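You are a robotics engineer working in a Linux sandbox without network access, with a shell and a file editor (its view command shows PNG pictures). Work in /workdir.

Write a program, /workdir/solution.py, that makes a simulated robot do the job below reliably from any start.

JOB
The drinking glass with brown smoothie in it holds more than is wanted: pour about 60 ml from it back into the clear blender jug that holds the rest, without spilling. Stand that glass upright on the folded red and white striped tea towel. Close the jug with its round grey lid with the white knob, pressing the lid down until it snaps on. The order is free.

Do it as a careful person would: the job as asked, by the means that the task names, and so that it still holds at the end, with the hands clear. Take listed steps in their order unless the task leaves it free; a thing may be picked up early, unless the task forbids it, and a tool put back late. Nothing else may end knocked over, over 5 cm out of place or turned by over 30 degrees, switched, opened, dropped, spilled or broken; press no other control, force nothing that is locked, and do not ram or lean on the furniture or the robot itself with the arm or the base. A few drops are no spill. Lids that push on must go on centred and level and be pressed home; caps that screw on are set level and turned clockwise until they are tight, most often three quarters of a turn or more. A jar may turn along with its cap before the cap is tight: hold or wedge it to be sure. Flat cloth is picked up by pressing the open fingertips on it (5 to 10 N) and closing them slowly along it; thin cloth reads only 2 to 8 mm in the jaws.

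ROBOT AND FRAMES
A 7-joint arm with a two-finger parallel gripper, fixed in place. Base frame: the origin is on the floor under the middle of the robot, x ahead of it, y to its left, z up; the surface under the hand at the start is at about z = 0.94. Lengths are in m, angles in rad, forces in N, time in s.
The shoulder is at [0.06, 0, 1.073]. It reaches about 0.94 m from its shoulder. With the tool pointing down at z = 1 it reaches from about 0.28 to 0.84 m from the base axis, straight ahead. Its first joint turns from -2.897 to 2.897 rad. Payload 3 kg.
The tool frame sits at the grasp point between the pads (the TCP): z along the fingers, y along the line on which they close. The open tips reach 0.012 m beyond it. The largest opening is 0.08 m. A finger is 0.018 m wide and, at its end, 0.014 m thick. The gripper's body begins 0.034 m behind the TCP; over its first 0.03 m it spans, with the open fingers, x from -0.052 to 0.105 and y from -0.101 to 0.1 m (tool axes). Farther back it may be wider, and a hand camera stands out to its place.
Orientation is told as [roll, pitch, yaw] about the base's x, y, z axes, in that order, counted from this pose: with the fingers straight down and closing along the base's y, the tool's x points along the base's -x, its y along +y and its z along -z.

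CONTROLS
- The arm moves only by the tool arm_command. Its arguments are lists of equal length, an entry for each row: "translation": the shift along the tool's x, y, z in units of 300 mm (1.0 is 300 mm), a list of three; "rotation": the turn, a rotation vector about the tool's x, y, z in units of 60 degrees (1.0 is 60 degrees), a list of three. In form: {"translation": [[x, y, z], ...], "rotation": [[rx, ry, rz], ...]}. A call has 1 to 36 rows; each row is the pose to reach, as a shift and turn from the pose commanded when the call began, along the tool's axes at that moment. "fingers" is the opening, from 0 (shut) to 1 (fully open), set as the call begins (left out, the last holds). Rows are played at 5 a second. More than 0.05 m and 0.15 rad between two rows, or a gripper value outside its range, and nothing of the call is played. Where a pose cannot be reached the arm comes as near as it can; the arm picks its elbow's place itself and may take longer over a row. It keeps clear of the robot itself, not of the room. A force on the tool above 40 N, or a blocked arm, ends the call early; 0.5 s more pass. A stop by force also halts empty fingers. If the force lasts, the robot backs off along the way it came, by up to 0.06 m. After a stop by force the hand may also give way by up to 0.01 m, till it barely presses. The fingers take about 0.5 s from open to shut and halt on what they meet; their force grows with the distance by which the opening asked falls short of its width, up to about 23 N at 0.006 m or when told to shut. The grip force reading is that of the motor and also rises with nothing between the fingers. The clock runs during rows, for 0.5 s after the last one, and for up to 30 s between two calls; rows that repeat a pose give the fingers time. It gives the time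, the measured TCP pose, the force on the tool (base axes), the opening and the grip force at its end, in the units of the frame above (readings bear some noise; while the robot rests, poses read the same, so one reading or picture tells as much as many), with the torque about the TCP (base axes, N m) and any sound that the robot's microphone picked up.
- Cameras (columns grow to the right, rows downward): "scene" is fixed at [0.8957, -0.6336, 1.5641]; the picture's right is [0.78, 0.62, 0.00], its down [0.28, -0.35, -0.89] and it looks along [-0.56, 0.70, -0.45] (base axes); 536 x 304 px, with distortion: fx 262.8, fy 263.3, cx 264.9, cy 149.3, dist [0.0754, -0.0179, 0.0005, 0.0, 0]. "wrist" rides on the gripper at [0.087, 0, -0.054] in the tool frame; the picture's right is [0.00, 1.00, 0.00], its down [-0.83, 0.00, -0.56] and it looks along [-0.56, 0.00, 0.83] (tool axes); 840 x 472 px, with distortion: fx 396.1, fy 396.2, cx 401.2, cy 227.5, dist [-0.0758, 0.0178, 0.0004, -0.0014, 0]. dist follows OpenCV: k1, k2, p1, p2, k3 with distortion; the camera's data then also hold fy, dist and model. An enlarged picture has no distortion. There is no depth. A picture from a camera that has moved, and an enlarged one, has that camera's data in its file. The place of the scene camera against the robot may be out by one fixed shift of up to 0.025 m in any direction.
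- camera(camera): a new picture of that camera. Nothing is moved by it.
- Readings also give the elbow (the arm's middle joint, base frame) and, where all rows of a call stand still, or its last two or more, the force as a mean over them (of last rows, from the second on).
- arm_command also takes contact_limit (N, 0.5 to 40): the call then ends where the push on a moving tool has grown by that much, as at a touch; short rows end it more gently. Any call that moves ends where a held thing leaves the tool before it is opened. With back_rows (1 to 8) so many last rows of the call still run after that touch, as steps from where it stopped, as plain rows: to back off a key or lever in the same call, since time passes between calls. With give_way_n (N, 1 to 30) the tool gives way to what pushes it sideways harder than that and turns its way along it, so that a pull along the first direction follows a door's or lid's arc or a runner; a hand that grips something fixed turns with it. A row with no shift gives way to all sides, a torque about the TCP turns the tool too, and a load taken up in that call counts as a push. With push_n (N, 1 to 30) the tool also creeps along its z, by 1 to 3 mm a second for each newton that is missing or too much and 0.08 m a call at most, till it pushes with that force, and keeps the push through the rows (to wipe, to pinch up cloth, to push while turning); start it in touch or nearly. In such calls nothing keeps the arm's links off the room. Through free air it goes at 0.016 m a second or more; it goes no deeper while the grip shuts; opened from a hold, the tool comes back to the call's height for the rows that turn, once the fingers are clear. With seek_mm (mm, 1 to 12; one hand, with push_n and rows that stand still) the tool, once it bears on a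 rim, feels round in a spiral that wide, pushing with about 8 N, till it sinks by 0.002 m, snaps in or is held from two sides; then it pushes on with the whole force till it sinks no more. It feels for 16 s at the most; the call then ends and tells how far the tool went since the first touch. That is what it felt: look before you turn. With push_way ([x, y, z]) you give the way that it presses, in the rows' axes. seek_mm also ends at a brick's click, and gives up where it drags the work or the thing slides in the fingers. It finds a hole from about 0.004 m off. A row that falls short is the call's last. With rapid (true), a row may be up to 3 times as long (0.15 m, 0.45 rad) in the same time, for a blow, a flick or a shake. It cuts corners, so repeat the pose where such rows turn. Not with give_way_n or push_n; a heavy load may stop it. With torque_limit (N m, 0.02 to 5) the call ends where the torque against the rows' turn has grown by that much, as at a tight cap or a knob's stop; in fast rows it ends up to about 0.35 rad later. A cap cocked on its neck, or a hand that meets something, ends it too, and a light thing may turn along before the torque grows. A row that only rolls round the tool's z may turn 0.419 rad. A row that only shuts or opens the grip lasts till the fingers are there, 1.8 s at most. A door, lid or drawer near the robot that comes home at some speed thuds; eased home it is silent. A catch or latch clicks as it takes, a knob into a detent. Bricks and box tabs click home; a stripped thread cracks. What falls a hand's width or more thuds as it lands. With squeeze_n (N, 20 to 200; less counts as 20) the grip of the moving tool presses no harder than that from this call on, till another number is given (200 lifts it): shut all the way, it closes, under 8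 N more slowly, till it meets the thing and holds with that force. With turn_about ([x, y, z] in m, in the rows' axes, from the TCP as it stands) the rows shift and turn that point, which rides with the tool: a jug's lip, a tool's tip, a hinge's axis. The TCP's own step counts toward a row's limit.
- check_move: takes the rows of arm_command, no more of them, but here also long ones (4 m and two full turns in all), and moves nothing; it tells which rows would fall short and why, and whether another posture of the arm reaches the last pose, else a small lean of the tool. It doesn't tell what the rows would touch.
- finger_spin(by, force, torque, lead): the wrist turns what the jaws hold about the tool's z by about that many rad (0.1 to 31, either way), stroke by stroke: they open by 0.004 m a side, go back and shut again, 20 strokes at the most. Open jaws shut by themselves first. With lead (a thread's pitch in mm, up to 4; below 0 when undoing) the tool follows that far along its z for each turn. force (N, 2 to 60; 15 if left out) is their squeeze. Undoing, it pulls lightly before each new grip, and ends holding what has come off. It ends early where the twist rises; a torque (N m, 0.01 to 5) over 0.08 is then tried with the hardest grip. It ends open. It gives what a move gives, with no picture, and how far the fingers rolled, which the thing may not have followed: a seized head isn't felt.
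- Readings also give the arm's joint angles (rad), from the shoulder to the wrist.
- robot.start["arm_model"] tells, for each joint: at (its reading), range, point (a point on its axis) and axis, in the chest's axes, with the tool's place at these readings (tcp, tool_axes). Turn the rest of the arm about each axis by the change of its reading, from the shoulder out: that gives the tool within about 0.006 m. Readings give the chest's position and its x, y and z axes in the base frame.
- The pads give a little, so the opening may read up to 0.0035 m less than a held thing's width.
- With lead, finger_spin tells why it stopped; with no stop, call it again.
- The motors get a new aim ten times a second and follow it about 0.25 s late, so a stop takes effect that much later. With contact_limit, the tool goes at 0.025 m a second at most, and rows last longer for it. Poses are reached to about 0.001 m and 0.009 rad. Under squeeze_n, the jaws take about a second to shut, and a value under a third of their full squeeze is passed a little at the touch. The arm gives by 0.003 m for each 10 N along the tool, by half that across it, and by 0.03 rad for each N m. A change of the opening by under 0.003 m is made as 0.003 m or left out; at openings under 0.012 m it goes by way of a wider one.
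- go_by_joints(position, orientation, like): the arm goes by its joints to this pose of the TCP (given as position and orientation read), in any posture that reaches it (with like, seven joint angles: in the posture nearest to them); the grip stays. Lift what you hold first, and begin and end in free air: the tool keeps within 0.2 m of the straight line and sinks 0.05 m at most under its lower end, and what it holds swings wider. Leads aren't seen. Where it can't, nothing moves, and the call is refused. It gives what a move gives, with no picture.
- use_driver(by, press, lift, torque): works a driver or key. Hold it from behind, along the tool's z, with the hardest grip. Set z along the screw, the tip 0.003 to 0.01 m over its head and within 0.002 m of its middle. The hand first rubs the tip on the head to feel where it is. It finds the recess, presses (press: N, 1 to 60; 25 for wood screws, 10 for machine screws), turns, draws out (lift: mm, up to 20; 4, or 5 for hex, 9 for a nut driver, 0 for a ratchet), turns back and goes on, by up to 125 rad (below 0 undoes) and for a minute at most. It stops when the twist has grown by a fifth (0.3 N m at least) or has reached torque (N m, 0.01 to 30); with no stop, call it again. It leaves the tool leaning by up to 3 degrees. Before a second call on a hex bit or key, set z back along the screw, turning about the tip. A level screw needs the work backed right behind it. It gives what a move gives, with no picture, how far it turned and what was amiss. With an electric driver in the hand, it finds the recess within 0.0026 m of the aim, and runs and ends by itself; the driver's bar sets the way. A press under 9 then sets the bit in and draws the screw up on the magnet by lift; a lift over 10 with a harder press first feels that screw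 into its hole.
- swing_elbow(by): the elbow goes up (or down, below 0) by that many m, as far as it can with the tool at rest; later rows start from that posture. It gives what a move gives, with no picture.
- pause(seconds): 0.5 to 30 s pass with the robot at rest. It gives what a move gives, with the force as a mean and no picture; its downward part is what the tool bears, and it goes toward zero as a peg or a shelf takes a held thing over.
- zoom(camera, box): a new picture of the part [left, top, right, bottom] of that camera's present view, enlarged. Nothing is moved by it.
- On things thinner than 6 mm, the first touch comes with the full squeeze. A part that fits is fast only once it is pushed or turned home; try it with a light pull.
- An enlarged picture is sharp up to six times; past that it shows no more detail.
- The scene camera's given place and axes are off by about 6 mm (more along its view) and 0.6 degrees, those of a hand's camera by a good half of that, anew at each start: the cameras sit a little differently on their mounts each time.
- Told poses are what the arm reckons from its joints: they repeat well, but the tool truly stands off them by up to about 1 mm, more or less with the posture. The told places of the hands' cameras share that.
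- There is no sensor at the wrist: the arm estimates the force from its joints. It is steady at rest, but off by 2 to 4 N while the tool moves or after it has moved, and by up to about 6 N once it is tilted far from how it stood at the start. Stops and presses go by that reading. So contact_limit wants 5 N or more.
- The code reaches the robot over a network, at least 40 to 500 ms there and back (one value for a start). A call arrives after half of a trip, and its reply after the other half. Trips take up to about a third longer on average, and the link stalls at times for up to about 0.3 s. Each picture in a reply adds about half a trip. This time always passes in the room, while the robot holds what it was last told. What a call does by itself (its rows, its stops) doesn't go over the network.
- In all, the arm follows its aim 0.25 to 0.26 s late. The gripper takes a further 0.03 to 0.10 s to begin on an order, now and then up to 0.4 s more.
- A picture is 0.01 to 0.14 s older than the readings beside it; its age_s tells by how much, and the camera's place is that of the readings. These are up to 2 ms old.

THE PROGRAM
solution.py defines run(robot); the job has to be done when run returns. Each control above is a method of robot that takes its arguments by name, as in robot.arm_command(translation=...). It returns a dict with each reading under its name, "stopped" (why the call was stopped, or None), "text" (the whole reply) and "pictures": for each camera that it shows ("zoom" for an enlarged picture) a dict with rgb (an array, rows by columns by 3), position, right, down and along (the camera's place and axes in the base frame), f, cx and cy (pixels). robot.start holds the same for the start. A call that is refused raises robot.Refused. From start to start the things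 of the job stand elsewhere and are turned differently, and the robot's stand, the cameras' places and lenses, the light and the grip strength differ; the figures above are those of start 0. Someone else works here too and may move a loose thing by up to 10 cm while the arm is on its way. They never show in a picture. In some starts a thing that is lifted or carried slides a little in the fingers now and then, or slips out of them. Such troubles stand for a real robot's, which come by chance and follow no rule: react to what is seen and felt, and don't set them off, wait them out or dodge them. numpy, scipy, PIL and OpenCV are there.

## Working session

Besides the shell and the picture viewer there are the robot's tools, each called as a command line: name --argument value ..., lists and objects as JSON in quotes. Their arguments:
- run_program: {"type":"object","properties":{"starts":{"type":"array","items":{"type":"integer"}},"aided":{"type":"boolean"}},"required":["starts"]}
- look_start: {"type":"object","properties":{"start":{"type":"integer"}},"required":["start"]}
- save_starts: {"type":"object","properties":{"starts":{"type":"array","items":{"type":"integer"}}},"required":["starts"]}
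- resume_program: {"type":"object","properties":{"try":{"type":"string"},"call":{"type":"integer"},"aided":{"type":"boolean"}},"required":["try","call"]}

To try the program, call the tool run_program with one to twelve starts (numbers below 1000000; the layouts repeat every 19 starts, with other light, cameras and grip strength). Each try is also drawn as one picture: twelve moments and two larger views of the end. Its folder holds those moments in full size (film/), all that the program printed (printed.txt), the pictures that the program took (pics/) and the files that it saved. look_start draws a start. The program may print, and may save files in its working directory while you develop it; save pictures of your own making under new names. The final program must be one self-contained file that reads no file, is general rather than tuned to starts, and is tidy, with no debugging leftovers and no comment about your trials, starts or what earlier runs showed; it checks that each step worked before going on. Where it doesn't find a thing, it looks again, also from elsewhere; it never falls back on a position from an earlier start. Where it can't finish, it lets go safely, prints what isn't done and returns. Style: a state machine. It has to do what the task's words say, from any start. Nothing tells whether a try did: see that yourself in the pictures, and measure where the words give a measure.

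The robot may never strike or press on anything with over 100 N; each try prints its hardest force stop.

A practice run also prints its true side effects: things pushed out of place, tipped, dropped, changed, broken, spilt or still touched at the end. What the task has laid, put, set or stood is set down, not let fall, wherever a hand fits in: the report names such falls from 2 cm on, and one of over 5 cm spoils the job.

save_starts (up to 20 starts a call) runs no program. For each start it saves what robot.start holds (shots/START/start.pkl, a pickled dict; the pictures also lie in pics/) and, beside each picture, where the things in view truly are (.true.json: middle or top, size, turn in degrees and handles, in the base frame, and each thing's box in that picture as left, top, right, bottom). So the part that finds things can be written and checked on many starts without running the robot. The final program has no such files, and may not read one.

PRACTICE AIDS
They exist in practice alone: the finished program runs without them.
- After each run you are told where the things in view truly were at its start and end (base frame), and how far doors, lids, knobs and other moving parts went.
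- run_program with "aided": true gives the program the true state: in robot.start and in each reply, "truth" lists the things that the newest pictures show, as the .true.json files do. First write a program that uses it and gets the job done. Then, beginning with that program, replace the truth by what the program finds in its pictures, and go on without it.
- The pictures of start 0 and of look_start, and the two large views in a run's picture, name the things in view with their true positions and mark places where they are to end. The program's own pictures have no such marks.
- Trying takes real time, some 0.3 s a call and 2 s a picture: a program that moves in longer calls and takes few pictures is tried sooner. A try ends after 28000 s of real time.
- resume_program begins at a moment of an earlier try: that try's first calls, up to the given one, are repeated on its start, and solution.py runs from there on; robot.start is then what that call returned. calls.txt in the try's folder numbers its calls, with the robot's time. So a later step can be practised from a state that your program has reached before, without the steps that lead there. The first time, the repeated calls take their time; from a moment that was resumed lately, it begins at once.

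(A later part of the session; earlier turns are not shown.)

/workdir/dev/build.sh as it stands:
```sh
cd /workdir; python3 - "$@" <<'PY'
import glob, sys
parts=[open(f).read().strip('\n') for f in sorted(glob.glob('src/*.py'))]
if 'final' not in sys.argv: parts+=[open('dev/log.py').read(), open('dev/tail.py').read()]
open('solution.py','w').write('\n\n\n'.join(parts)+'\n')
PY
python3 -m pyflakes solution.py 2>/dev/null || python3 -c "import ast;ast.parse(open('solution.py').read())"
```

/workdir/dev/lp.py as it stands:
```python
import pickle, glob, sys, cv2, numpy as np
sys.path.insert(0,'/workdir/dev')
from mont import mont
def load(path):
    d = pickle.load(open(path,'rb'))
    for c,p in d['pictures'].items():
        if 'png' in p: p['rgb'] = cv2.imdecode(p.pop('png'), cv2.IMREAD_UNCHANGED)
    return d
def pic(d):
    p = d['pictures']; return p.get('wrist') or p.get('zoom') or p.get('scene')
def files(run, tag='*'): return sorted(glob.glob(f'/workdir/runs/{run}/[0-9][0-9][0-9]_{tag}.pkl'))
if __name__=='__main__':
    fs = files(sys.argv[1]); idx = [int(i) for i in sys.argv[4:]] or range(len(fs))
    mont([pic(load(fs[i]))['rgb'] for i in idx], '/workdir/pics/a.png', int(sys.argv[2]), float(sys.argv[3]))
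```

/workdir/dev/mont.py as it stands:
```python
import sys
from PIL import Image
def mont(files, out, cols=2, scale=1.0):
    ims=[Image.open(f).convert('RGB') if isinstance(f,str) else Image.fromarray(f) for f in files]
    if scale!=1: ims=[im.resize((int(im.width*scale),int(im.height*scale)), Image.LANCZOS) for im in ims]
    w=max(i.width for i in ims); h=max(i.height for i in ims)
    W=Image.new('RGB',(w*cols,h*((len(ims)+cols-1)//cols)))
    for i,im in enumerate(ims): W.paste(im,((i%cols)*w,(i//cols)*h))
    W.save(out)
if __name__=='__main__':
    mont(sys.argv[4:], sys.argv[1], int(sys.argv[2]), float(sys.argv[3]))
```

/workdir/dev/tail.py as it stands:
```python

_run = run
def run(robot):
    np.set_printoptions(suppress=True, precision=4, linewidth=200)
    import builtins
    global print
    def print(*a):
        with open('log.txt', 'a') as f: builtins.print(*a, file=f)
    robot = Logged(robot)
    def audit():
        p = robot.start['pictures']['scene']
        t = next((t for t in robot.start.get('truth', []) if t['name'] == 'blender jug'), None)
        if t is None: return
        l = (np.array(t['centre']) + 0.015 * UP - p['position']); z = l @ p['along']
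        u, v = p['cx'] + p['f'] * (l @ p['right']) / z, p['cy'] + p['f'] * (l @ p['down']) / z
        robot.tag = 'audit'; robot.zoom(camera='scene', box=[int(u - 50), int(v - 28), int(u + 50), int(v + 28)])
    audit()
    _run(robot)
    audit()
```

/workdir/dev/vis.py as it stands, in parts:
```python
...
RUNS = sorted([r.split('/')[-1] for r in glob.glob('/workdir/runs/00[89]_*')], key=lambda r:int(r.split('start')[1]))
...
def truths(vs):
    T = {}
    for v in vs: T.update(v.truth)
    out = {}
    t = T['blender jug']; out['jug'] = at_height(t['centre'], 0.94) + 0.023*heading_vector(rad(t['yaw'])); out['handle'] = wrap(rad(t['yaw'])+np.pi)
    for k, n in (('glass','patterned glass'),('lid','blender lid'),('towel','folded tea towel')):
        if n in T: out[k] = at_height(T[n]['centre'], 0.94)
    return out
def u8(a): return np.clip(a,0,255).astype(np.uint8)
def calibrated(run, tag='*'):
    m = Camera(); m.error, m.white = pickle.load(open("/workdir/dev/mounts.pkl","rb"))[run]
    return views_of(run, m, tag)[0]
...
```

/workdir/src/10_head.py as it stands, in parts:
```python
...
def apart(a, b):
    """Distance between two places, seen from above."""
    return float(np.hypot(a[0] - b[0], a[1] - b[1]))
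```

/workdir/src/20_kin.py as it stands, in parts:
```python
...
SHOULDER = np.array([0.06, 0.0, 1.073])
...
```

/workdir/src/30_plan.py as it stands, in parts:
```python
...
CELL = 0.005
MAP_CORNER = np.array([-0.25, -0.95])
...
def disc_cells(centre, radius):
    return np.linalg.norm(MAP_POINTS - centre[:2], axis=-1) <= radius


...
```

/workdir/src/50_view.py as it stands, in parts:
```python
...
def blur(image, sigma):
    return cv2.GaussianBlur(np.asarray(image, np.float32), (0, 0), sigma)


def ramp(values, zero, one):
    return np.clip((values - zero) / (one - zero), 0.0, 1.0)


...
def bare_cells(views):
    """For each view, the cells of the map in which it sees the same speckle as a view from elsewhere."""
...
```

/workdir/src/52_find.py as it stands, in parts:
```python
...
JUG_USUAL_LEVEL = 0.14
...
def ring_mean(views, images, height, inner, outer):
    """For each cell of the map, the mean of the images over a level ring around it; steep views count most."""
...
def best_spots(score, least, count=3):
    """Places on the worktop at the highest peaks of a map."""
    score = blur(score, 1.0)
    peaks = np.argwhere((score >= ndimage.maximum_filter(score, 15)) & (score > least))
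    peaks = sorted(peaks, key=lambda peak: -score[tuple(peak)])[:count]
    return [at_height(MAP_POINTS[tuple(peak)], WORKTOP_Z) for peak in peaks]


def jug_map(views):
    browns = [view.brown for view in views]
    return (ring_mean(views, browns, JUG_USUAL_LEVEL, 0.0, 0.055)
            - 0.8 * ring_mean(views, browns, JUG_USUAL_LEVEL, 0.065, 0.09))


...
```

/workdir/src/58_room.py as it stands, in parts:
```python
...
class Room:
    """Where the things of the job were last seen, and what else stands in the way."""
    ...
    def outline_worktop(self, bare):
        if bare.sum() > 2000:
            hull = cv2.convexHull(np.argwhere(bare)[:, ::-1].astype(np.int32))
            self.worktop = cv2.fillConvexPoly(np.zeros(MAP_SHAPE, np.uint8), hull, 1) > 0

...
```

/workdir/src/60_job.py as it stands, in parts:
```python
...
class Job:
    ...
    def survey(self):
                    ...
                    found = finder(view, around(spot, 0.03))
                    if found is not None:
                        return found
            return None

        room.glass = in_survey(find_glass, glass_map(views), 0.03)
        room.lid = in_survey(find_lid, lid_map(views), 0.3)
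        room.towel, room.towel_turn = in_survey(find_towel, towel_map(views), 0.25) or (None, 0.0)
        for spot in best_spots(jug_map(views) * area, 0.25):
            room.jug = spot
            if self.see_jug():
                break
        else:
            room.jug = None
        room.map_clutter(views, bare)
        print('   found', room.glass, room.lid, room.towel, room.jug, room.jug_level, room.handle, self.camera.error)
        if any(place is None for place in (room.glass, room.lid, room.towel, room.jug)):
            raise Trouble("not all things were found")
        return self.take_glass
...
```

```bash
cd /workdir; cat > dev/t13.py <<'EOF'
from vis import *
runs=sys.argv[1:] or RUNS
for run in runs:
    vs=[v for v in calibrated(run) if v.tag=='survey'][:7]; T=truths(calibrated(run))
    bare=bare_cells(vs).any(0); room=Room(); room.outline_worktop(bare)
    br=[v.brown for v in vs]
    j=ring_mean(vs,br,0.14,0,0.055)-0.6*ring_mean(vs,br,0.14,0.065,0.09)-1.2*ring_mean(vs,br,0.14,0.11,0.16)
    u=blur(bare,5.0)
    s=j*room.worktop*ramp(u,0.7,0.4)*disc_cells(SHOULDER,1.0)
    out=[]
    for p in best_spots(s,0.03,4):
        i=tuple(np.rint((p[:2]-MAP_CORNER)/CELL).astype(int)); out.append(f"d={apart(p,T['jug']):.3f} s={s[i]:.2f} u={u[i]:.2f}")
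    print(run,len(vs),' | '.join(out[:3]))
EOF
python3 dev/t13.py 010_start38; python3 dev/t13.py
```

```text
010_start38 7 d=0.001 s=0.44 u=0.23 | d=0.463 s=0.36 u=0.34 | d=0.471 s=0.28 u=0.15
008_start19 3 d=0.691 s=0.68 u=0.00 | d=0.396 s=0.61 u=0.00 | d=0.755 s=0.45 u=0.02
008_start20 3 d=0.012 s=0.64 u=0.01 | d=0.865 s=0.58 u=0.00 | d=0.561 s=0.55 u=0.01
008_start21 3 d=0.390 s=0.56 u=0.00 | d=0.673 s=0.53 u=0.00 | d=0.764 s=0.48 u=0.00
008_start22 3 d=0.761 s=0.48 u=0.06 | d=0.021 s=0.45 u=0.09 | d=0.581 s=0.35 u=0.00
008_start23 3 d=0.818 s=0.59 u=0.00 | d=0.013 s=0.53 u=0.01 | d=0.468 s=0.52 u=0.00
008_start24 3 d=0.462 s=0.54 u=0.00 | d=0.889 s=0.45 u=0.00 | d=0.541 s=0.43 u=0.05
008_start25 3 d=0.414 s=0.57 u=0.13 | d=0.328 s=0.56 u=0.00 | d=0.788 s=0.51 u=0.00
008_start26 3 d=0.006 s=0.53 u=0.07 | d=0.330 s=0.48 u=0.00 | d=0.420 s=0.41 u=0.04
008_start27 3 d=0.003 s=0.66 u=0.14 | d=0.271 s=0.55 u=0.00 | d=0.387 s=0.49 u=0.24
008_start28 3 d=0.016 s=0.68 u=0.15 | d=0.309 s=0.66 u=0.00 | d=0.288 s=0.62 u=0.00
009_start29 3 d=0.426 s=0.69 u=0.00 | d=0.680 s=0.69 u=0.00 | d=0.007 s=0.51 u=0.06
009_start30 3 d=0.460 s=0.66 u=0.00 | d=0.484 s=0.58 u=0.00 | d=0.791 s=0.54 u=0.00
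009_start31 3 d=0.377 s=0.60 u=0.00 | d=0.011 s=0.44 u=0.06 | d=0.660 s=0.46 u=0.00
009_start32 3 d=0.007 s=0.81 u=0.00 | d=0.802 s=0.71 u=0.00 | d=0.568 s=0.66 u=0.00
009_start33 3 d=0.007 s=0.71 u=0.03 | d=0.526 s=0.54 u=0.00 | d=0.568 s=0.53 u=0.02
009_start34 3 d=0.005 s=0.54 u=0.12 | d=0.393 s=0.51 u=0.05 | d=0.295 s=0.49 u=0.00
009_start35 3 d=0.508 s=0.53 u=0.02 | d=0.446 s=0.54 u=0.00 | d=0.813 s=0.52 u=0.00
009_start36 3 d=0.003 s=0.81 u=0.02 | d=0.839 s=0.70 u=0.00 | d=0.551 s=0.60 u=0.00
009_start37 3 d=0.407 s=0.61 u=0.00 | d=0.373 s=0.61 u=0.00 | d=0.781 s=0.59 u=0.00
```

```bash
cd /workdir; cat > dev/t13.py <<'EOF'
from vis import *
runs=sys.argv[1:] or RUNS
for run in runs:
    vs=[v for v in calibrated(run) if v.tag=='survey'][:7]; T=truths(calibrated(run))
    bare=bare_cells(vs).any(0); room=Room(); room.outline_worktop(bare)
    br=[v.brown for v in vs]
    j=ring_mean(vs,br,0.14,0,0.055)-0.6*ring_mean(vs,br,0.14,0.065,0.09)-1.2*ring_mean(vs,br,0.14,0.11,0.16)
    u=blur(bare,5.0); a=blur(bare,20.0)
    inside=ndimage.binary_erosion(room.worktop,iterations=12)
    s=j*inside*ramp(a-u,0.0,0.25)
    out=[]
    for p in best_spots(s,0.03,4):
        i=tuple(np.rint((p[:2]-MAP_CORNER)/CELL).astype(int)); out.append(f"d={apart(p,T['jug']):.3f} s={s[i]:.2f} u={u[i]:.2f} a={a[i]:.2f} {p[:2].round(2)}")
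    print(run,len(vs),' | '.join(out[:2]))
EOF
python3 dev/t13.py 010_start38; python3 dev/t13.py
```

```text
010_start38 7 d=0.001 s=0.44 u=0.23 a=0.83 [0.55 0.21] | d=0.742 s=0.21 u=0.07 a=0.50 [ 0.48 -0.53]
008_start19 3 d=0.015 s=0.45 u=0.07 a=0.60 [0.57 0.21] | d=0.369 s=0.40 u=0.05 a=0.30 [0.92 0.26]
008_start20 3 d=0.012 s=0.64 u=0.01 a=0.42 [0.38 0.29] | d=0.546 s=0.42 u=0.03 a=0.28 [0.92 0.24]
008_start21 3 d=0.025 s=0.40 u=0.03 a=0.54 [0.53 0.27] | d=0.639 s=0.31 u=0.33 a=0.58 [ 0.46 -0.38]
008_start22 3 d=0.021 s=0.45 u=0.09 a=0.61 [0.64 0.27] | d=0.753 s=0.34 u=0.03 a=0.21 [ 0.79 -0.47]
008_start23 3 d=0.013 s=0.53 u=0.01 a=0.54 [0.43 0.25] | d=0.865 s=0.31 u=0.02 a=0.23 [ 0.74 -0.56]
008_start24 3 d=0.023 s=0.39 u=0.01 a=0.46 [0.42 0.38] | d=0.766 s=0.26 u=0.24 a=0.47 [ 0.46 -0.4 ]
008_start25 3 d=0.011 s=0.36 u=0.05 a=0.55 [0.56 0.31] | d=0.693 s=0.30 u=0.31 a=0.56 [ 0.46 -0.38]
008_start26 3 d=0.006 s=0.53 u=0.07 a=0.53 [0.54 0.36] | d=0.732 s=0.30 u=0.33 a=0.59 [ 0.46 -0.38]
008_start27 3 d=0.003 s=0.66 u=0.14 a=0.48 [0.6  0.38] | d=0.765 s=0.33 u=0.33 a=0.58 [ 0.46 -0.38]
008_start28 3 d=0.016 s=0.68 u=0.15 a=0.58 [ 0.7  -0.18] | d=0.289 s=0.23 u=0.00 a=0.11 [ 0.86 -0.4 ]
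009_start29 3 d=0.007 s=0.51 u=0.06 a=0.58 [0.55 0.16] | d=0.429 s=0.35 u=0.17 a=0.49 [ 0.94 -0.  ]
009_start30 3 d=0.016 s=0.46 u=0.01 a=0.54 [0.45 0.25] | d=0.469 s=0.42 u=0.01 a=0.25 [0.91 0.25]
009_start31 3 d=0.011 s=0.44 u=0.06 a=0.62 [0.58 0.19] | d=0.577 s=0.30 u=0.32 a=0.58 [ 0.46 -0.38]
009_start32 3 d=0.007 s=0.81 u=0.00 a=0.35 [0.37 0.19] | d=0.559 s=0.48 u=0.05 a=0.30 [0.92 0.26]
009_start33 3 d=0.007 s=0.71 u=0.03 a=0.43 [0.38 0.25] | d=0.548 s=0.39 u=0.03 a=0.29 [0.92 0.24]
009_start34 3 d=0.005 s=0.54 u=0.12 a=0.55 [0.62 0.36] | d=0.380 s=0.29 u=0.02 a=0.18 [0.97 0.24]
009_start35 3 d=0.026 s=0.47 u=0.01 a=0.53 [0.45 0.28] | d=0.878 s=0.24 u=0.02 a=0.19 [ 0.74 -0.55]
009_start36 3 d=0.003 s=0.81 u=0.02 a=0.36 [0.36 0.22] | d=0.658 s=0.25 u=0.31 a=0.54 [ 0.46 -0.43]
009_start37 3 d=0.015 s=0.38 u=0.04 a=0.53 [0.54 0.29] | d=0.382 s=0.33 u=0.02 a=0.26 [0.9  0.24]
```

```bash
cd /workdir; python3 - <<'EOF'
import re
p='src/52_find.py'; s=open(p).read()
s=s.replace('''    return (ring_mean(views, browns, JUG_USUAL_LEVEL, 0.0, 0.055)
            - 0.8 * ring_mean(views, browns, JUG_USUAL_LEVEL, 0.065, 0.09))
''','''    return sum(weight * ring_mean(views, browns, JUG_USUAL_LEVEL, inner, outer)
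               for weight, inner, outer in ((1.0, 0.0, 0.055), (-0.6, 0.065, 0.09), (-1.2, 0.11, 0.16)))
''')
open(p,'w').write(s)
p='src/60_job.py'; s=open(p).read()
s=s.replace('''        for spot in best_spots(jug_map(views) * area, 0.25):
            room.jug = spot
''','''        alone = ramp(blur(bare.any(0), 20.0) - blur(bare.any(0), 5.0), 0.0, 0.25)
        for spot in best_spots(jug_map(views) * ndimage.binary_erosion(room.worktop, iterations=12) * alone, 0.15):
            room.jug = spot
''')
open(p,'w').write(s)
EOF
sh dev/build.sh
```

```text
(no output)
```

run_program --starts '[38]' --aided true

```text
start 38: the program ran to its end; ended at 80 s after 45 calls; force stops 0; side effects: glass is still touched; picture: runs/011_start38/film.png
truly, at the start (base frame, m): patterned glass middle [0.73, -0.153, 0.997], turned 69.0 degrees; blender jug middle [0.546, 0.227, 1.063], turned -81.0 degrees; folded tea towel middle [0.445, -0.024, 0.948], turned -146.0 degrees
truly, at the end (base frame, m): patterned glass middle [0.552, 0.144, 1.263], turned 151.0 degrees; blender jug middle [0.546, 0.227, 1.063], turned -81.0 degrees; folded tea towel middle [0.445, -0.024, 0.948], turned -146.0 degrees; banana middle [0.804, 0.288, 1.026], turned -90.0 degrees; banana middle [0.775, 0.34, 1.024], turned -90.0 degrees; banana middle [0.849, 0.274, 1.037], turned -90.0 degrees; banana middle [0.786, 0.297, 0.981], turned -90.0 degrees; banana middle [0.827, 0.272, 0.98], turned -90.0 degrees; banana middle [0.777, 0.37, 0.979], turned -90.0 degrees; banana middle [0.886, 0.273, 1.007], turned -90.0 degrees
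truly, parts that move: drive coupling turns from 0 (shut) to 360 (open) degrees: 0 at the start, 0 to 0 on the way, 0 at the end
```

```bash
cd /workdir; cat runs/011_start38/log.txt; cut -c1-230 runs/011_start38/trace.txt | tail -22; python3 dev/lp.py 011_start38 3 0.55 9 10 11 12 13 14 15 16 17
```

```text
survey 0.0
   route 50 0.2 84.0
   found [ 0.7303 -0.1529  0.94  ] [ 0.5802 -0.2698  0.94  ] [ 0.4376 -0.0267  0.94  ] [0.55   0.2048 0.94  ] 0.14175145367876743 1.710422666954443 [ 0.0022  0.0012  0.0023 -0.0028  0.0004 -0.0009]
take_glass 32.4
   route 4 3.53 19.0
   glass [ 0.7299 -0.1527  0.94  ] 0.0004
   glass [ 0.729  -0.1525  0.94  ] 0.0009
   grip [67.8  1.7 -5.9] [15.2  1.1] 0.0721
   grip [68.   1.8 -5.8] [13.5  1.6] 0.0721
pour 52.2
   route 41 2.65 78.0
   grip [69.2 -0.1 -3.2] [12.2  0.1] 0.0713
   volume 99.9
   grip [75.6  1.   1.6] [10.4  0.5] 0.0705
   jug seen [0.001  0.0003 0.    ]
   grip [77.7  0.6  4.2] [7.9 0.1] 0.0699
Trouble: the level in the glass cannot be read
arm_command n=8 {} t=41.2 p=[0.6558, -0.1555, 1.0297] F=[0.3, -0.6, -0.4] gap=0.0799 q=[-0.014, 0.087, -0.288, 2.302, 2.569, 0.646, 0.414]  
picture 11 take_glass
arm_command n=5 {} t=43.3 p=[0.6892, -0.1534, 0.9866] F=[-1.0, 0.1, -0.3] gap=0.0799 q=[-0.012, 0.255, -0.278, 2.208, 2.634, 0.712, 0.387]  
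arm_command n=2 {} t=44.2 p=[0.6898, -0.1543, 0.9856] F=[-0.1, -0.6, 0.5] gap=0.0799 q=[-0.014, 0.258, -0.278, 2.206, 2.632, 0.714, 0.389]  
arm_command n=2 {} t=45.5 p=[0.6882, -0.1538, 0.9868] F=[1.5, 0.2, -1.2] gap=0.0799 q=[-0.017, 0.251, -0.276, 2.21, 2.615, 0.714, 0.403]  
arm_command n=7 {} t=47.5 p=[0.7195, -0.1522, 0.9857] F=[1.3, -0.8, -0.9] gap=0.0799 q=[-0.01, 0.328, -0.264, 2.101, 2.628, 0.681, 0.424]  
arm_command n=6 {'fingers': 0.0} t=49.4 p=[0.7194, -0.1527, 0.9858] F=[1.4, -0.3, -0.8] gap=0.0721 q=[-0.012, 0.328, -0.264, 2.101, 2.627, 0.682, 0.429]  
picture 12 take_glass
arm_command n=9 {} t=52.2 p=[0.7195, -0.1531, 1.1397] F=[0.1, -0.9, -4.9] gap=0.0721 q=[0.002, 0.096, -0.23, 2.011, 2.375, 0.387, 0.682]  
picture 13 take_glass
arm_command n=24 {} t=58.2 p=[0.5508, 0.1326, 1.2511] F=[-0.2, -0.5, -4.1] gap=0.0713 q=[0.08, -0.152, -0.213, 2.093, 1.255, 1.628, 1.168]  
arm_command n=4 {} t=59.6 p=[0.5508, 0.1325, 1.2511] F=[-0.3, -0.7, -4.2] gap=0.0713 q=[0.08, -0.152, -0.213, 2.093, 1.255, 1.628, 1.168]  
picture 14 pour
arm_command n=13 {} t=63.2 p=[0.557, 0.0785, 1.2673] F=[0.7, -0.1, -3.5] gap=0.0705 q=[0.058, -0.18, -0.112, 1.838, 0.557, 1.546, 1.44]  
picture 15 pour
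arm_command n=7 {} t=65.8 p=[0.5544, 0.0925, 1.2645] F=[0.2, 0.0, -3.8] gap=0.0705 q=[0.082, -0.187, -0.017, 1.81, 0.309, 1.517, 1.571]  
arm_command n=19 {} t=70.1 p=[0.5536, 0.0983, 1.2606] F=[0.6, 0.2, -5.2] gap=0.0702 q=[0.098, -0.175, 0.056, 1.784, 0.099, 1.525, 1.669]  
arm_command n=12 {} t=73.1 p=[0.5536, 0.0983, 1.2607] F=[0.7, 0.2, -5.2] gap=0.0702 q=[0.098, -0.175, 0.056, 1.784, 0.099, 1.525, 1.669]  
arm_command n=20 {} t=77.7 p=[0.5528, 0.1277, 1.2441] F=[0.6, -1.9, -2.6] gap=0.0699 q=[0.07, -0.122, -0.227, 2.101, 1.295, 1.67, 1.126]  
arm_command n=4 {} t=79.0 p=[0.5528, 0.1277, 1.2442] F=[0.6, -1.9, -2.5] gap=0.0699 q=[0.07, -0.124, -0.227, 2.101, 1.295, 1.67, 1.126]  
picture 16 pour
picture 17 audit
```

View /workdir/pics/a.png

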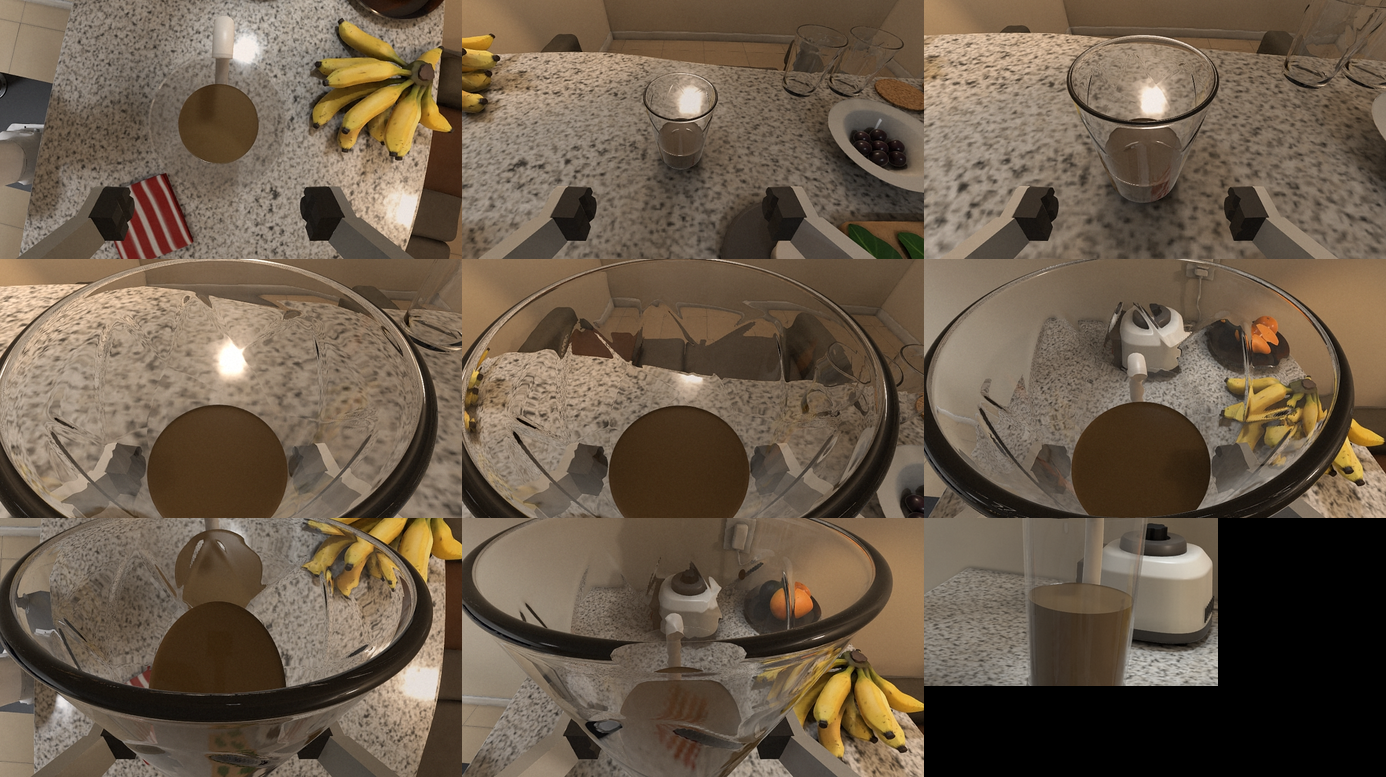

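```bash
cd /workdir; for r in 004_start17 005_start17 006_start17; do echo $r; ls runs/$r | head -50 | tr '\n' ' '; grep -o "gap=[0-9.]*" runs/$r/trace.txt runs/$r/printed.txt 2>/dev/null | cut -d= -f2 | tr '\n' ' '; echo; done; cat dev/ex3.py; python3 - <<'EOF'
import sys; sys.path.insert(0,'dev')
from lp import *
for f in files('011_start38')[10:]:
    d=pickle.load(open(f,'rb')); r=d['reading']
    t=[t for t in d.get('truth',[]) if t['name']=='patterned glass']
    print(f[-20:], r['position'], r['orientation'], r['grasp_force'], t)
EOF
```

```text
004_start17
000_pre.pkl 001_pre.pkl 002_sc.pkl 003_pre.pkl 004_at.pkl 005_shut.pkl 006_sc.pkl 007_lift.pkl 008_lift.pkl calls.txt film film.png pics printed.txt solution.py 0.08 0.08 0.08 0.08 0.08 0.08 0.08 0.08 0.08 0.08 0.08 0.08 0.08 0.072 0.072 0.0712 
005_start17
000_shut.pkl 001_lift.pkl 002_wait.pkl 003_lift.pkl 004_carry.pkl 005_over.pkl 006_tilt.pkl 007_tilt.pkl 008_sc.pkl 009_tilt58.pkl 010_sc.pkl 011_tilt58b.pkl 012_tilt61.pkl 013_sc.pkl 014_tilt61b.pkl 015_tilt64.pkl 016_sc.pkl 017_tilt64b.pkl 018_tilt67.pkl 019_sc.pkl 020_tilt67b.pkl 021_tilt70.pkl 022_sc.pkl 023_tilt70b.pkl 024_after.pkl 025_after.pkl calls.txt film film.png pics printed.txt solution.py 0.08 0.08 0.08 0.08 0.08 0.08 0.08 0.08 0.08 0.08 0.08 0.08 0.08 0.08 0.08 0.0725 0.0725 0.0725 0.072 0.072 0.072 0.072 0.072 0.072 0.072 0.072 0.072 0.072 0.072 0.072 
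006_start17
000_lid.pkl 001_above.pkl 002_at.pkl 003_shut.pkl 004_lift.pkl 005_beside.pkl 006_over.pkl 007_sc.pkl 008_sc.pkl 009_pressed.pkl 010_pressed.pkl 011_pressed.pkl 012_pressed.pkl 013_sc.pkl 014_done.pkl 015_push.pkl 016_push.pkl 017_push.pkl calls.txt film film.png pics printed.txt solution.py 0.08 0.08 0.08 0.0372 0.0372 0.0372 0.0375 0.0375 0.0375 0.0375 0.0375 0.0375 0.0375 0.0375 0.08 0.08 0.08 0.08 0.08 0.08 0.08 0.08 0.08 0.08 0.08 0.08 0.08 0.08 0.08 0.08 0.08 0.08 0.08 0.08 0.08 0.08 0.08 0.08 0.08 0.08 0.08 0.08 0.08 0.08 0.08 0.08 0.08 
def run(robot):
    a = Arm(robot)
    g = np.array(thing(robot.start, 'patterned glass')['centre']); g[2] = 0.94
    j = jug_axis(thing(robot.start, 'blender jug'))
    D = np.radians
    a.move([0.5,-0.05,1.35])
    for y in (135, 90): a.move([0.55,-0.05,1.35], tool_R(D(y), D(90), True))
    for d in (60, 35, 12): a.move([0.6,-0.0,1.3], tool_R(D(90), D(d), True))
    yaw = D(26); h = np.array([np.cos(yaw), np.sin(yaw), 0]); R = tool_R(yaw, D(12), True)
    a.move([0.66,0.0,1.25], tool_R(D(60), D(12), True))
    a.move(g - 0.12*h + [0,0,0.2], R)
    a.move(g - 0.12*h + [0,0,0.1], R, hold=2); shot(a, 'pre')
    a.move(g - 0.10*h + [0,0,0.055], R, hold=2); shot(a, 'pre')
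    rep = a.move(g - 0.10*h + [0,0,0.0], R, step=0.005, contact_limit=6); print(rep['text'])
    shot(a, 'sc', scene_box(robot, a.p - 0.1*h, 70), 'scene')
    a.move(g - 0.07*h + [0,0,0.05], R, hold=2); shot(a, 'pre')
    rep = a.move(g - 0.010*h + [0,0,0.045], R, step=0.01, hold=2); shot(a, 'at')
    rep = a.move(a.p, hold=5, fingers=0); print(rep['text']); shot(a, 'shut')
    shot(a, 'sc', scene_box(robot, a.p, 40), 'scene')
    a.move(a.p + [0,0,0.1], step=0.02, hold=2); shot(a, 'lift')
    a.move(a.p + [-0.05,0,0.22], step=0.03, hold=2); shot(a, 'lift')
8/010_take_glass.pkl [0.5701, -0.1594, 1.1201] [0.009, 1.327, -3.098] 0.1 [{'name': 'patterned glass', 'centre': [0.73, -0.153, 0.997], 'size': [0.084, 0.083, 0.114], 'yaw': 69.0, 'tilt': 0, 'foot_top_z': [0.94, 1.054]}]
8/011_take_glass.pkl [0.6558, -0.1555, 1.0297] [0.011, 1.327, -3.096] 0.1 [{'name': 'patterned glass', 'centre': [0.73, -0.153, 0.997], 'size': [0.084, 0.083, 0.114], 'yaw': 69.0, 'tilt': 0, 'foot_top_z': [0.94, 1.054]}]
8/012_take_glass.pkl [0.7194, -0.1527, 0.9858] [-0.028, 1.325, -3.128] 26.4 [{'name': 'patterned glass', 'centre': [0.73, -0.152, 0.997], 'size': [0.084, 0.083, 0.114], 'yaw': 69.0, 'tilt': 0, 'foot_top_z': [0.94, 1.054]}]
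8/013_take_glass.pkl [0.7195, -0.1531, 1.1397] [0.005, 1.327, -3.096] 25.8 [{'name': 'patterned glass', 'centre': [0.73, -0.153, 1.151], 'size': [0.084, 0.083, 0.114], 'yaw': 69.0, 'tilt': 0, 'foot_top_z': [1.094, 1.208]}]
start38/014_pour.pkl [0.5508, 0.1325, 1.2511] [0.002, 1.332, -1.527] 23.5 [{'name': 'patterned glass', 'centre': [0.55, 0.145, 1.263], 'size': [0.084, 0.083, 0.114], 'yaw': 154.0, 'tilt': 1, 'foot_top_z': [1.205, 1.32]}]
start38/015_pour.pkl [0.557, 0.0785, 1.2673] [0.003, 0.58, -1.522] 21.3 [{'name': 'patterned glass', 'centre': [0.556, 0.101, 1.268], 'size': [0.084, 0.083, 0.114], 'yaw': 160.0, 'tilt': 46, 'foot_top_z': [1.188, 1.349]}]
start38/016_pour.pkl [0.5528, 0.1277, 1.2442] [0.026, 1.386, -1.494] 25.5 [{'name': 'patterned glass', 'centre': [0.552, 0.144, 1.263], 'size': [0.084, 0.083, 0.114], 'yaw': 151.0, 'tilt': 2, 'foot_top_z': [1.204, 1.323]}]
tart38/017_audit.pkl [0.5528, 0.1277, 1.2442] [0.026, 1.386, -1.494] 25.5 [{'name': 'patterned glass', 'centre': [0.552, 0.144, 1.263], 'size': [0.084, 0.083, 0.114], 'yaw': 151.0, 'tilt': 2, 'foot_top_z': [1.204, 1.323]}]
```

run_program --starts '[39,40,41,42]' --aided true

```text
start 39: the program ran to its end; ended at 239 s after 121 calls; force stops 0; side effects: none; picture: runs/012_start39/film.png
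truly, at the start (base frame, m): patterned glass middle [0.761, -0.256, 0.997], turned 23.0 degrees; blender jug middle [0.369, 0.252, 1.063], turned 75.0 degrees; folded tea towel middle [0.403, -0.044, 0.948], turned 78.0 degrees
truly, at the end (base frame, m): patterned glass middle [0.4, -0.052, 1.013], turned 125.0 degrees; blender jug middle [0.37, 0.251, 1.063], turned 75.0 degrees; folded tea towel middle [0.403, -0.044, 0.948], turned 78.0 degrees; blender lid middle [0.376, 0.273, 1.199], turned 42.0 degrees; drive coupling middle [0.55, 0.525, 1.081], turned to 0.0 degrees (shut 0.0, open 360.0); blender speed dial middle [0.447, 0.549, 0.993], turned to 0.0 degrees (shut 0.0, open 135.0); blender base middle [0.547, 0.525, 1.005], turned -90.0 degrees
truly, parts that move: drive coupling turns from 0 (shut) to 360 (open) degrees: 0 at the start, 0 to 0 on the way, 0 at the end; blender speed dial turns from 0 (shut) to 135 (open) degrees: 0 at the start, 0 to 0 on the way, 0 at the end; pulse button slides from 0 (shut) to 4 (open) mm: -0 at the start, -0 to -0 on the way, -0 at the end; top left drawer slides from 0 (shut) to 475 (open) mm: 0 at the start, 0 to 0 on the way, 0 at the end

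start 40: the program ran to its end; ended at 45 s after 24 calls; force stops 0; side effects: none; picture: runs/012_start40/film.png
truly, at the start (base frame, m): patterned glass middle [0.887, -0.204, 0.997], turned 75.0 degrees; blender jug middle [0.486, 0.262, 1.063], turned -11.0 degrees; folded tea towel middle [0.573, -0.045, 0.948], turned 5.0 degrees
truly, at the end (base frame, m): patterned glass middle [0.887, -0.204, 0.997], turned 75.0 degrees; blender jug middle [0.486, 0.262, 1.063], turned -11.0 degrees; folded tea towel middle [0.573, -0.045, 0.948], turned 5.0 degrees; banana middle [0.775, 0.34, 1.024], turned -90.0 degrees; banana middle [0.804, 0.288, 1.026], turned -90.0 degrees; drive coupling middle [0.55, 0.575, 1.081], turned to 0.0 degrees (shut 0.0, open 360.0); banana middle [0.786, 0.297, 0.981], turned -90.0 degrees; banana middle [0.849, 0.274, 1.037], turned -90.0 degrees; banana middle [0.777, 0.37, 0.979], turned -90.0 degrees; banana middle [0.827, 0.272, 0.98], turned -90.0 degrees
truly, parts that move: drive coupling turns from 0 (shut) to 360 (open) degrees: 0 at the start, 0 to 0 on the way, 0 at the end

start 41: the program ran to its end; ended at 206 s after 98 calls; force stops 0; side effects: none; picture: runs/012_start41/film.png
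truly, at the start (base frame, m): patterned glass middle [0.863, -0.095, 0.997], turned -165.0 degrees; blender jug middle [0.625, 0.287, 1.063], turned -92.0 degrees; folded tea towel middle [0.677, -0.016, 0.948], turned -80.0 degrees
truly, at the end (base frame, m): patterned glass middle [0.683, -0.022, 1.013], turned -131.0 degrees; blender jug middle [0.625, 0.287, 1.063], turned -92.0 degrees; folded tea towel middle [0.677, -0.016, 0.948], turned -80.0 degrees; blender lid middle [0.624, 0.264, 1.199], turned 55.0 degrees; banana middle [0.825, 0.39, 1.024], turned -90.0 degrees; banana middle [0.854, 0.338, 1.026], turned -90.0 degrees; banana middle [0.9, 0.324, 1.037], turned -90.0 degrees; banana middle [0.836, 0.347, 0.981], turned -90.0 degrees; banana middle [0.877, 0.322, 0.98], turned -90.0 degrees; banana middle [0.827, 0.42, 0.979], turned -90.0 degrees; drive coupling middle [0.6, 0.625, 1.081], turned to 0.0 degrees (shut 0.0, open 360.0); banana crown middle [0.922, 0.415, 1.032], turned -90.0 degrees; banana middle [0.936, 0.323, 1.007], turned -90.0 degrees
truly, parts that move: drive coupling turns from 0 (shut) to 360 (open) degrees: 0 at the start, 0 to 0 on the way, 0 at the end; pulse button slides from 0 (shut) to 4 (open) mm: -0 at the start, -0 to -0 on the way, -0 at the end; blender speed dial turns from 0 (shut) to 135 (open) degrees: 0 at the start, 0 to 0 on the way, 0 at the end

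start 42: the program ran to its end; ended at 74 s after 35 calls; force stops 0; side effects: glass is still touched; picture: runs/012_start42/film.png
truly, at the start (base frame, m): patterned glass middle [0.643, -0.038, 0.997], turned 58.0 degrees; blender jug middle [0.435, 0.225, 1.063], turned 133.0 degrees; folded tea towel middle [0.294, -0.213, 0.948], turned -113.0 degrees
truly, at the end (base frame, m): patterned glass middle [0.433, 0.184, 1.264], turned 106.0 degrees; blender jug middle [0.435, 0.225, 1.063], turned 133.0 degrees; folded tea towel middle [0.294, -0.213, 0.948], turned -113.0 degrees; drive coupling middle [0.55, 0.525, 1.081], turned to 0.0 degrees (shut 0.0, open 360.0); banana middle [0.775, 0.29, 1.024], turned -90.0 degrees; banana middle [0.804, 0.239, 1.026], turned -90.0 degrees; blender base middle [0.547, 0.525, 1.005], turned -90.0 degrees; banana middle [0.786, 0.247, 0.981], turned -90.0 degrees
truly, parts that move: drive coupling turns from 0 (shut) to 360 (open) degrees: 0 at the start, 0 to 0 on the way, 0 at the end; pulse button slides from 0 (shut) to 4 (open) mm: -0 at the start, -0 to -0 on the way, -0 at the end
```

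```bash
cd /workdir; cat dev/ex4.py | head -30; for r in runs/012_*; do echo == $r; cat $r/log.txt; done
```

```text
def run(robot):
    a = Arm(robot)
    g = np.array(thing(robot.start, 'patterned glass')['centre']); g[2] = 0.94
    j = jug_axis(thing(robot.start, 'blender jug'))
    D = np.radians
    a.move([0.55,-0.05,1.35], tool_R(D(90), D(90), True))
    a.move([0.6,-0.0,1.3], tool_R(D(90), D(12), True))
    yaw = D(26); h = np.array([np.cos(yaw), np.sin(yaw), 0])
    a.move([0.66,0.0,1.25], tool_R(D(60), D(12), True))
    a.move(g - 0.12*h + [0,0,0.2], tool_R(yaw, D(12), True))
    for al in (4, 20, 12):
        R = tool_R(yaw, D(al), True)
        a.move(g - 0.10*h + [0,0,0.06], R, hold=2)
        rep = a.move(g - 0.10*h + [0,0,0.0], R, step=0.003, contact_limit=12); print('PROBE', al, rep['position'][2]-0.94, rep['ft_torque'])
        a.move(a.p + [0,0,0.02])
    a.move(g - 0.07*h + [0,0,0.05], R, hold=2)
    rep = a.move(g - 0.010*h + [0,0,0.047], R, step=0.01, hold=2)
    rep = a.move(a.p, hold=5, fingers=0); rel(a, shot(a, 'shut'))
    a.move(a.p + [0,0,0.1], step=0.02, hold=2); rel(a, shot(a, 'lift'))
    robot.pause(seconds=20); rel(a, shot(a, 'wait'))
    a.move(a.p + [-0.1,0,0.15], tool_R(D(50), D(12), True), step=0.03, hold=2); rel(a, shot(a, 'lift'))
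    yaw = D(115); h = np.array([np.cos(yaw), np.sin(yaw), 0])
    a.move([0.55,0.05,1.27], tool_R(D(85), D(12), True), step=0.03, astep=0.08, hold=2); rel(a, shot(a, 'carry'))
    R = tool_R(yaw, D(12), True)
    up = R.T @ np.array([0,0,1.]); fw = R.T @ h
    lip = (0.010 + 0.0415) * fw + (0.114 - 0.047) * up
    def pose(th, lipz, back=0.025):
        R = tool_R(yaw, D(12 + th), True)
        return j - back*h + [0,0,0.245 + lipz] - R @ lip, R
    a.move(*pose(0, 0.14, 0.1), step=0.03, astep=0.08, hold=2); rel(a, shot(a, 'over'))
== runs/012_start39
survey 0.0
   route 65 0.26 101.0
   found [ 0.7614 -0.2556  0.94  ] [ 0.5803 -0.3195  0.94  ] [ 0.4011 -0.0516  0.94  ] [0.3756 0.2742 0.94  ] 0.14110499209202543 None [ 0.0006  0.0002 -0.0027  0.0063 -0.0009 -0.0015]
take_glass 35.3
   route 0 10.51 13.0
   glass [ 0.7608 -0.2556  0.94  ] 0.0006
   glass [ 0.7603 -0.255   0.94  ] 0.0008
   grip [66.9 -0.4 -6.8] [12.5 -0. ] 0.072
   grip [67.  -0.7 -6.8] [13.2 -0.3] 0.072
pour 55.3
   route 41 1.06 80.0
   grip [67.2  0.7 -6.8] [14.3 -0. ] 0.072
   volume 92.2
   grip [67.5  0.8 -6.7] [13.2 -0.3] 0.072
   jug seen [0.0004 0.0005 0.    ]
   grip [67.   1.2 -6.8] [14.3  0. ] 0.072
   volume 57.0
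   tilt [75.82 75.83  4.73] poured 35.2
   grip [67.9  0.7 -6.5] [14.3 -0.1] 0.072
   jug seen [0.0001 0.0002 0.    ]
   grip [67.3  1.1 -7. ] [14.3  0. ] 0.072
   volume 43.5
   tilt [79.52 79.23  5.84] poured 48.7
   grip [67.6  1.2 -7.3] [14.3 -0. ] 0.072
   jug seen [ 0.0005 -0.0001  0.    ]
   grip [67.   1.2 -6.9] [14.3  0. ] 0.072
   volume 42.7
   tilt [81.35 81.29  7.75] poured 49.5
   grip [67.4  1.1 -6.9] [13.3 -0.3] 0.072
   jug seen [ 0.0005 -0.0003  0.    ]
   grip [67.1  1.1 -6.9] [14.3  0. ] 0.072
   volume 42.2
   tilt [83.26 83.21  9.57] poured 50.0
   grip [67.5  0.9 -7. ] [13.3 -0.3] 0.072
   jug seen [ 0.0006 -0.0004  0.    ]
   grip [67.1  1.2 -6.7] [14.4  0. ] 0.072
   volume 18.7
   tilt [85.08 85.01  6.63] poured 73.5
stand_glass 167.4
   route 54 0.97 119.0
   grip [67.3  0.8 -6.4] [14.1 -0. ] 0.072
   grip [67.4  1.  -6.9] [14.1 -0. ] 0.072
   grip [67.5  0.9 -6.8] [14.3  0. ] 0.072
   touch True -0.0002 [-1.2  3.   0. ]
   standing [ 0.4008 -0.0513  0.94  ] [ 0.4011 -0.0516  0.94  ]
take_lid 189.2
   route 96 0.31 129.0
   jug [0.3758 0.2746 0.94  ] 0.1483638206820847 None
   route 8 0.44 118.0
   lid [ 0.5806 -0.3194  0.94  ] 0.0003
   lid [ 0.5807 -0.3203  0.94  ] 0.0009
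   gap 0.0374
close_jug 209.0
   route 23 2.42 196.0
   touch True [-0.0005 -0.0002 -0.0007] [-0.2 -0.7  0.7] None
   push [-0.0005 -0.0006 -0.0024] [-2.6 -3.4 12.5] snap
   unload [-0.0003 -0.0005 -0.0023] [-1.91 -2.89  6.12]
   unload [-0.0001 -0.0003 -0.0021] [-1.36 -2.07  3.1 ]
   unload [ 0.0003 -0.0002 -0.002 ] [-1.38 -2.35  0.98]
   lid on [0.377  0.2742 0.94  ] [0.3758 0.2746 0.94  ]
== runs/012_start40
survey 0.0
   route 50 0.31 85.0
   found [ 0.8859 -0.203   0.94  ] [ 0.5796 -0.269   0.94  ] [ 0.5631 -0.0444  0.94  ] [0.5086 0.2589 0.94  ] 0.1414461919152516 2.9670597283903604 [-0.0026  0.0016 -0.0035  0.0007  0.0028  0.0016]
take_glass 40.1
   route 4 231.02 18.0
   route 4 231.02 18.0
Trouble: no clear way was found
== runs/012_start41
survey 0.0
   route 33 0.09 69.0
   found [ 0.863  -0.0956  0.94  ] [ 0.6302 -0.2211  0.94  ] [ 0.6779 -0.027   0.94  ] [0.6242 0.2634 0.94  ] 0.14123377232606066 1.5707963267948966 [ 0.0017  0.0009  0.0008 -0.0011 -0.0028 -0.004 ]
take_glass 41.0
   route 8 2.02 25.0
   glass [ 0.8614 -0.0962  0.94  ] 0.0017
   glass [ 0.8608 -0.0966  0.94  ] 0.0007
   grip [65.6  0.8 -6.6] [12.4  0.4] 0.0716
   grip [66.4  0.5 -6.6] [13.8  0.1] 0.0716
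pour 62.8
   route 41 2.54 76.0
   grip [66.  -0.1 -6. ] [12.9  0.4] 0.0716
   volume 103.5
   grip [66.   0.  -6.1] [14.4  0.1] 0.0716
   jug seen [-0.0001 -0.0012  0.    ]
   grip [66.1  0.2 -6.1] [12.9  0.3] 0.0716
   volume 61.2
   tilt [73.86 73.87  3.44] poured 42.3
   grip [66.2  0.3 -6.1] [14.5  0.2] 0.0716
   jug seen [0.0002 0.0011 0.    ]
   grip [66.3  0.  -5.9] [13.   0.3] 0.0716
   volume 45.8
   tilt [76.85 76.68  3.69] poured 57.6
stand_glass 116.0
   route 35 0.84 60.0
   grip [66.1  0.5 -6.5] [12.5  0.8] 0.0716
   grip [65.2  0.  -6.3] [10.8 -0. ] 0.0716
   grip [65.5  0.5 -6.2] [12.1  0.5] 0.0716
   touch True -0.001 [ 1.3  0.6 -0.8]
   standing [ 0.6821 -0.0231  0.94  ] [ 0.6779 -0.027   0.94  ]
take_lid 143.0
   route 33 0.4 69.0
   jug [0.624  0.2637 0.94  ] 0.14697409216254428 1.5707963267948966
   route 0 0.32 77.0
   lid [ 0.6298 -0.2207  0.94  ] 0.0006
   lid [ 0.6295 -0.2211  0.94  ] 0.0005
   gap 0.0374
close_jug 166.0
   route 23 2.25 191.0
   touch True [ 0.0007  0.0003 -0.0011] [0.1 0.4 2.2] None
   push [ 0.0005  0.0003 -0.0014] [ 1.32  1.52 12.5 ] None
   push [ 0.0009  0.0007 -0.0025] [ 3.33  2.58 20.41] snap
   unload [ 0.001   0.0008 -0.0025] [2.14 2.45 8.01]
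   unload [ 0.0009  0.0007 -0.0025] [1.59 2.08 2.76]
   unload [ 0.0004  0.0005 -0.0024] [1.64 1.76 1.32]
   lid on [0.6238 0.2644 0.94  ] [0.624  0.2637 0.94  ]
== runs/012_start42
survey 0.0
   route 65 0.25 100.0
   found [ 0.6423 -0.0383  0.94  ] [ 0.5794 -0.3199  0.94  ] [ 0.2958 -0.2072  0.94  ] [0.419  0.2415 0.94  ] 0.14069077823976914 5.480333851262195 [ 0.0015 -0.0012 -0.0003 -0.0026  0.0046  0.0054]
take_glass 41.9
   route 36 0.62 75.0
   glass [ 0.6423 -0.0382  0.94  ] 0.0001
   glass [ 0.642  -0.0388  0.94  ] 0.0007
   grip [66.5 -0.  -7. ] [14.2 -0. ] 0.0717
   grip [65.6  0.2 -6.6] [12.9  1.4] 0.0717
pour 63.7
   route 43 2.36 79.0
Trouble: the glass is not in the hand
```

```bash
cd /workdir; ls runs/012_start39/*.pkl | xargs -n1 basename | tr '\n' ' '; python3 dev/lp.py 012_start39 4 0.45 14 15 16 17 18 19 20 21 22 23 24 25
```

```text
000_start.pkl 001_audit.pkl 002_survey.pkl 003_survey.pkl 004_survey.pkl 005_survey.pkl 006_survey.pkl 007_survey.pkl 008_survey.pkl 009_survey.pkl 010_take_glass.pkl 011_take_glass.pkl 012_take_glass.pkl 013_take_glass.pkl 014_pour.pkl 015_pour.pkl 016_pour.pkl 017_pour.pkl 018_pour.pkl 019_pour.pkl 020_pour.pkl 021_pour.pkl 022_pour.pkl 023_pour.pkl 024_pour.pkl 025_stand_glass.pkl 026_stand_glass.pkl 027_stand_glass.pkl 028_stand_glass.pkl 029_stand_glass.pkl 030_stand_glass.pkl 031_stand_glass.pkl 032_take_lid.pkl 033_take_lid.pkl 034_take_lid.pkl 035_take_lid.pkl 036_take_lid.pkl 037_close_jug.pkl 038_close_jug.pkl 039_close_jug.pkl 040_close_jug.pkl 041_audit.pkl 
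```

View /workdir/pics/a.png

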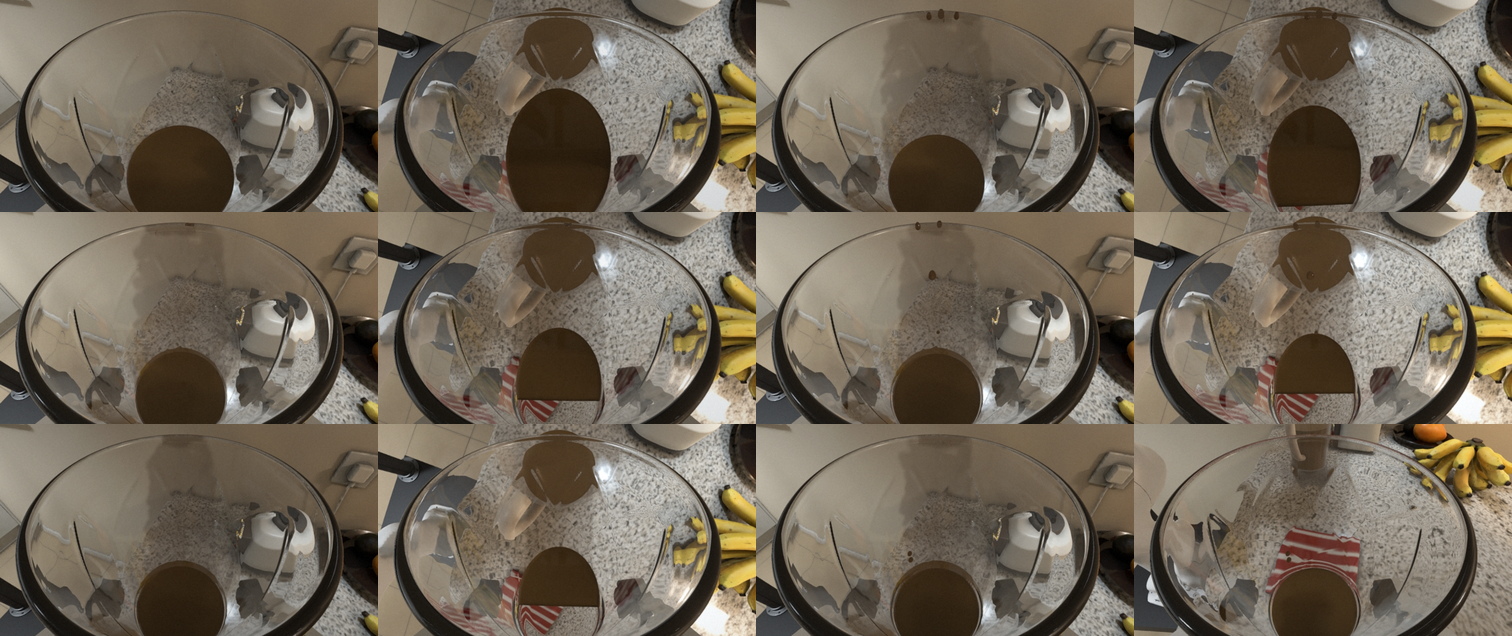

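```bash
cd /workdir; cat > dev/t14.py <<'EOF'
from vis import *
fs=files(sys.argv[1]); ims=[]
for i in sys.argv[2:]:
    im=pic(load(fs[int(i)]))['rgb'][252:472,270:530].astype(np.float32)
    ims.append(u8(cv2.resize(255*(im/180).clip(0,1)**0.7,None,fx=1.9,fy=1.9,interpolation=cv2.INTER_CUBIC)))
mont(ims,'/workdir/pics/a.png',3,1.0)
EOF
python3 dev/t14.py 012_start39 14 16 18 20 22 24
```

```text
(no output)
```

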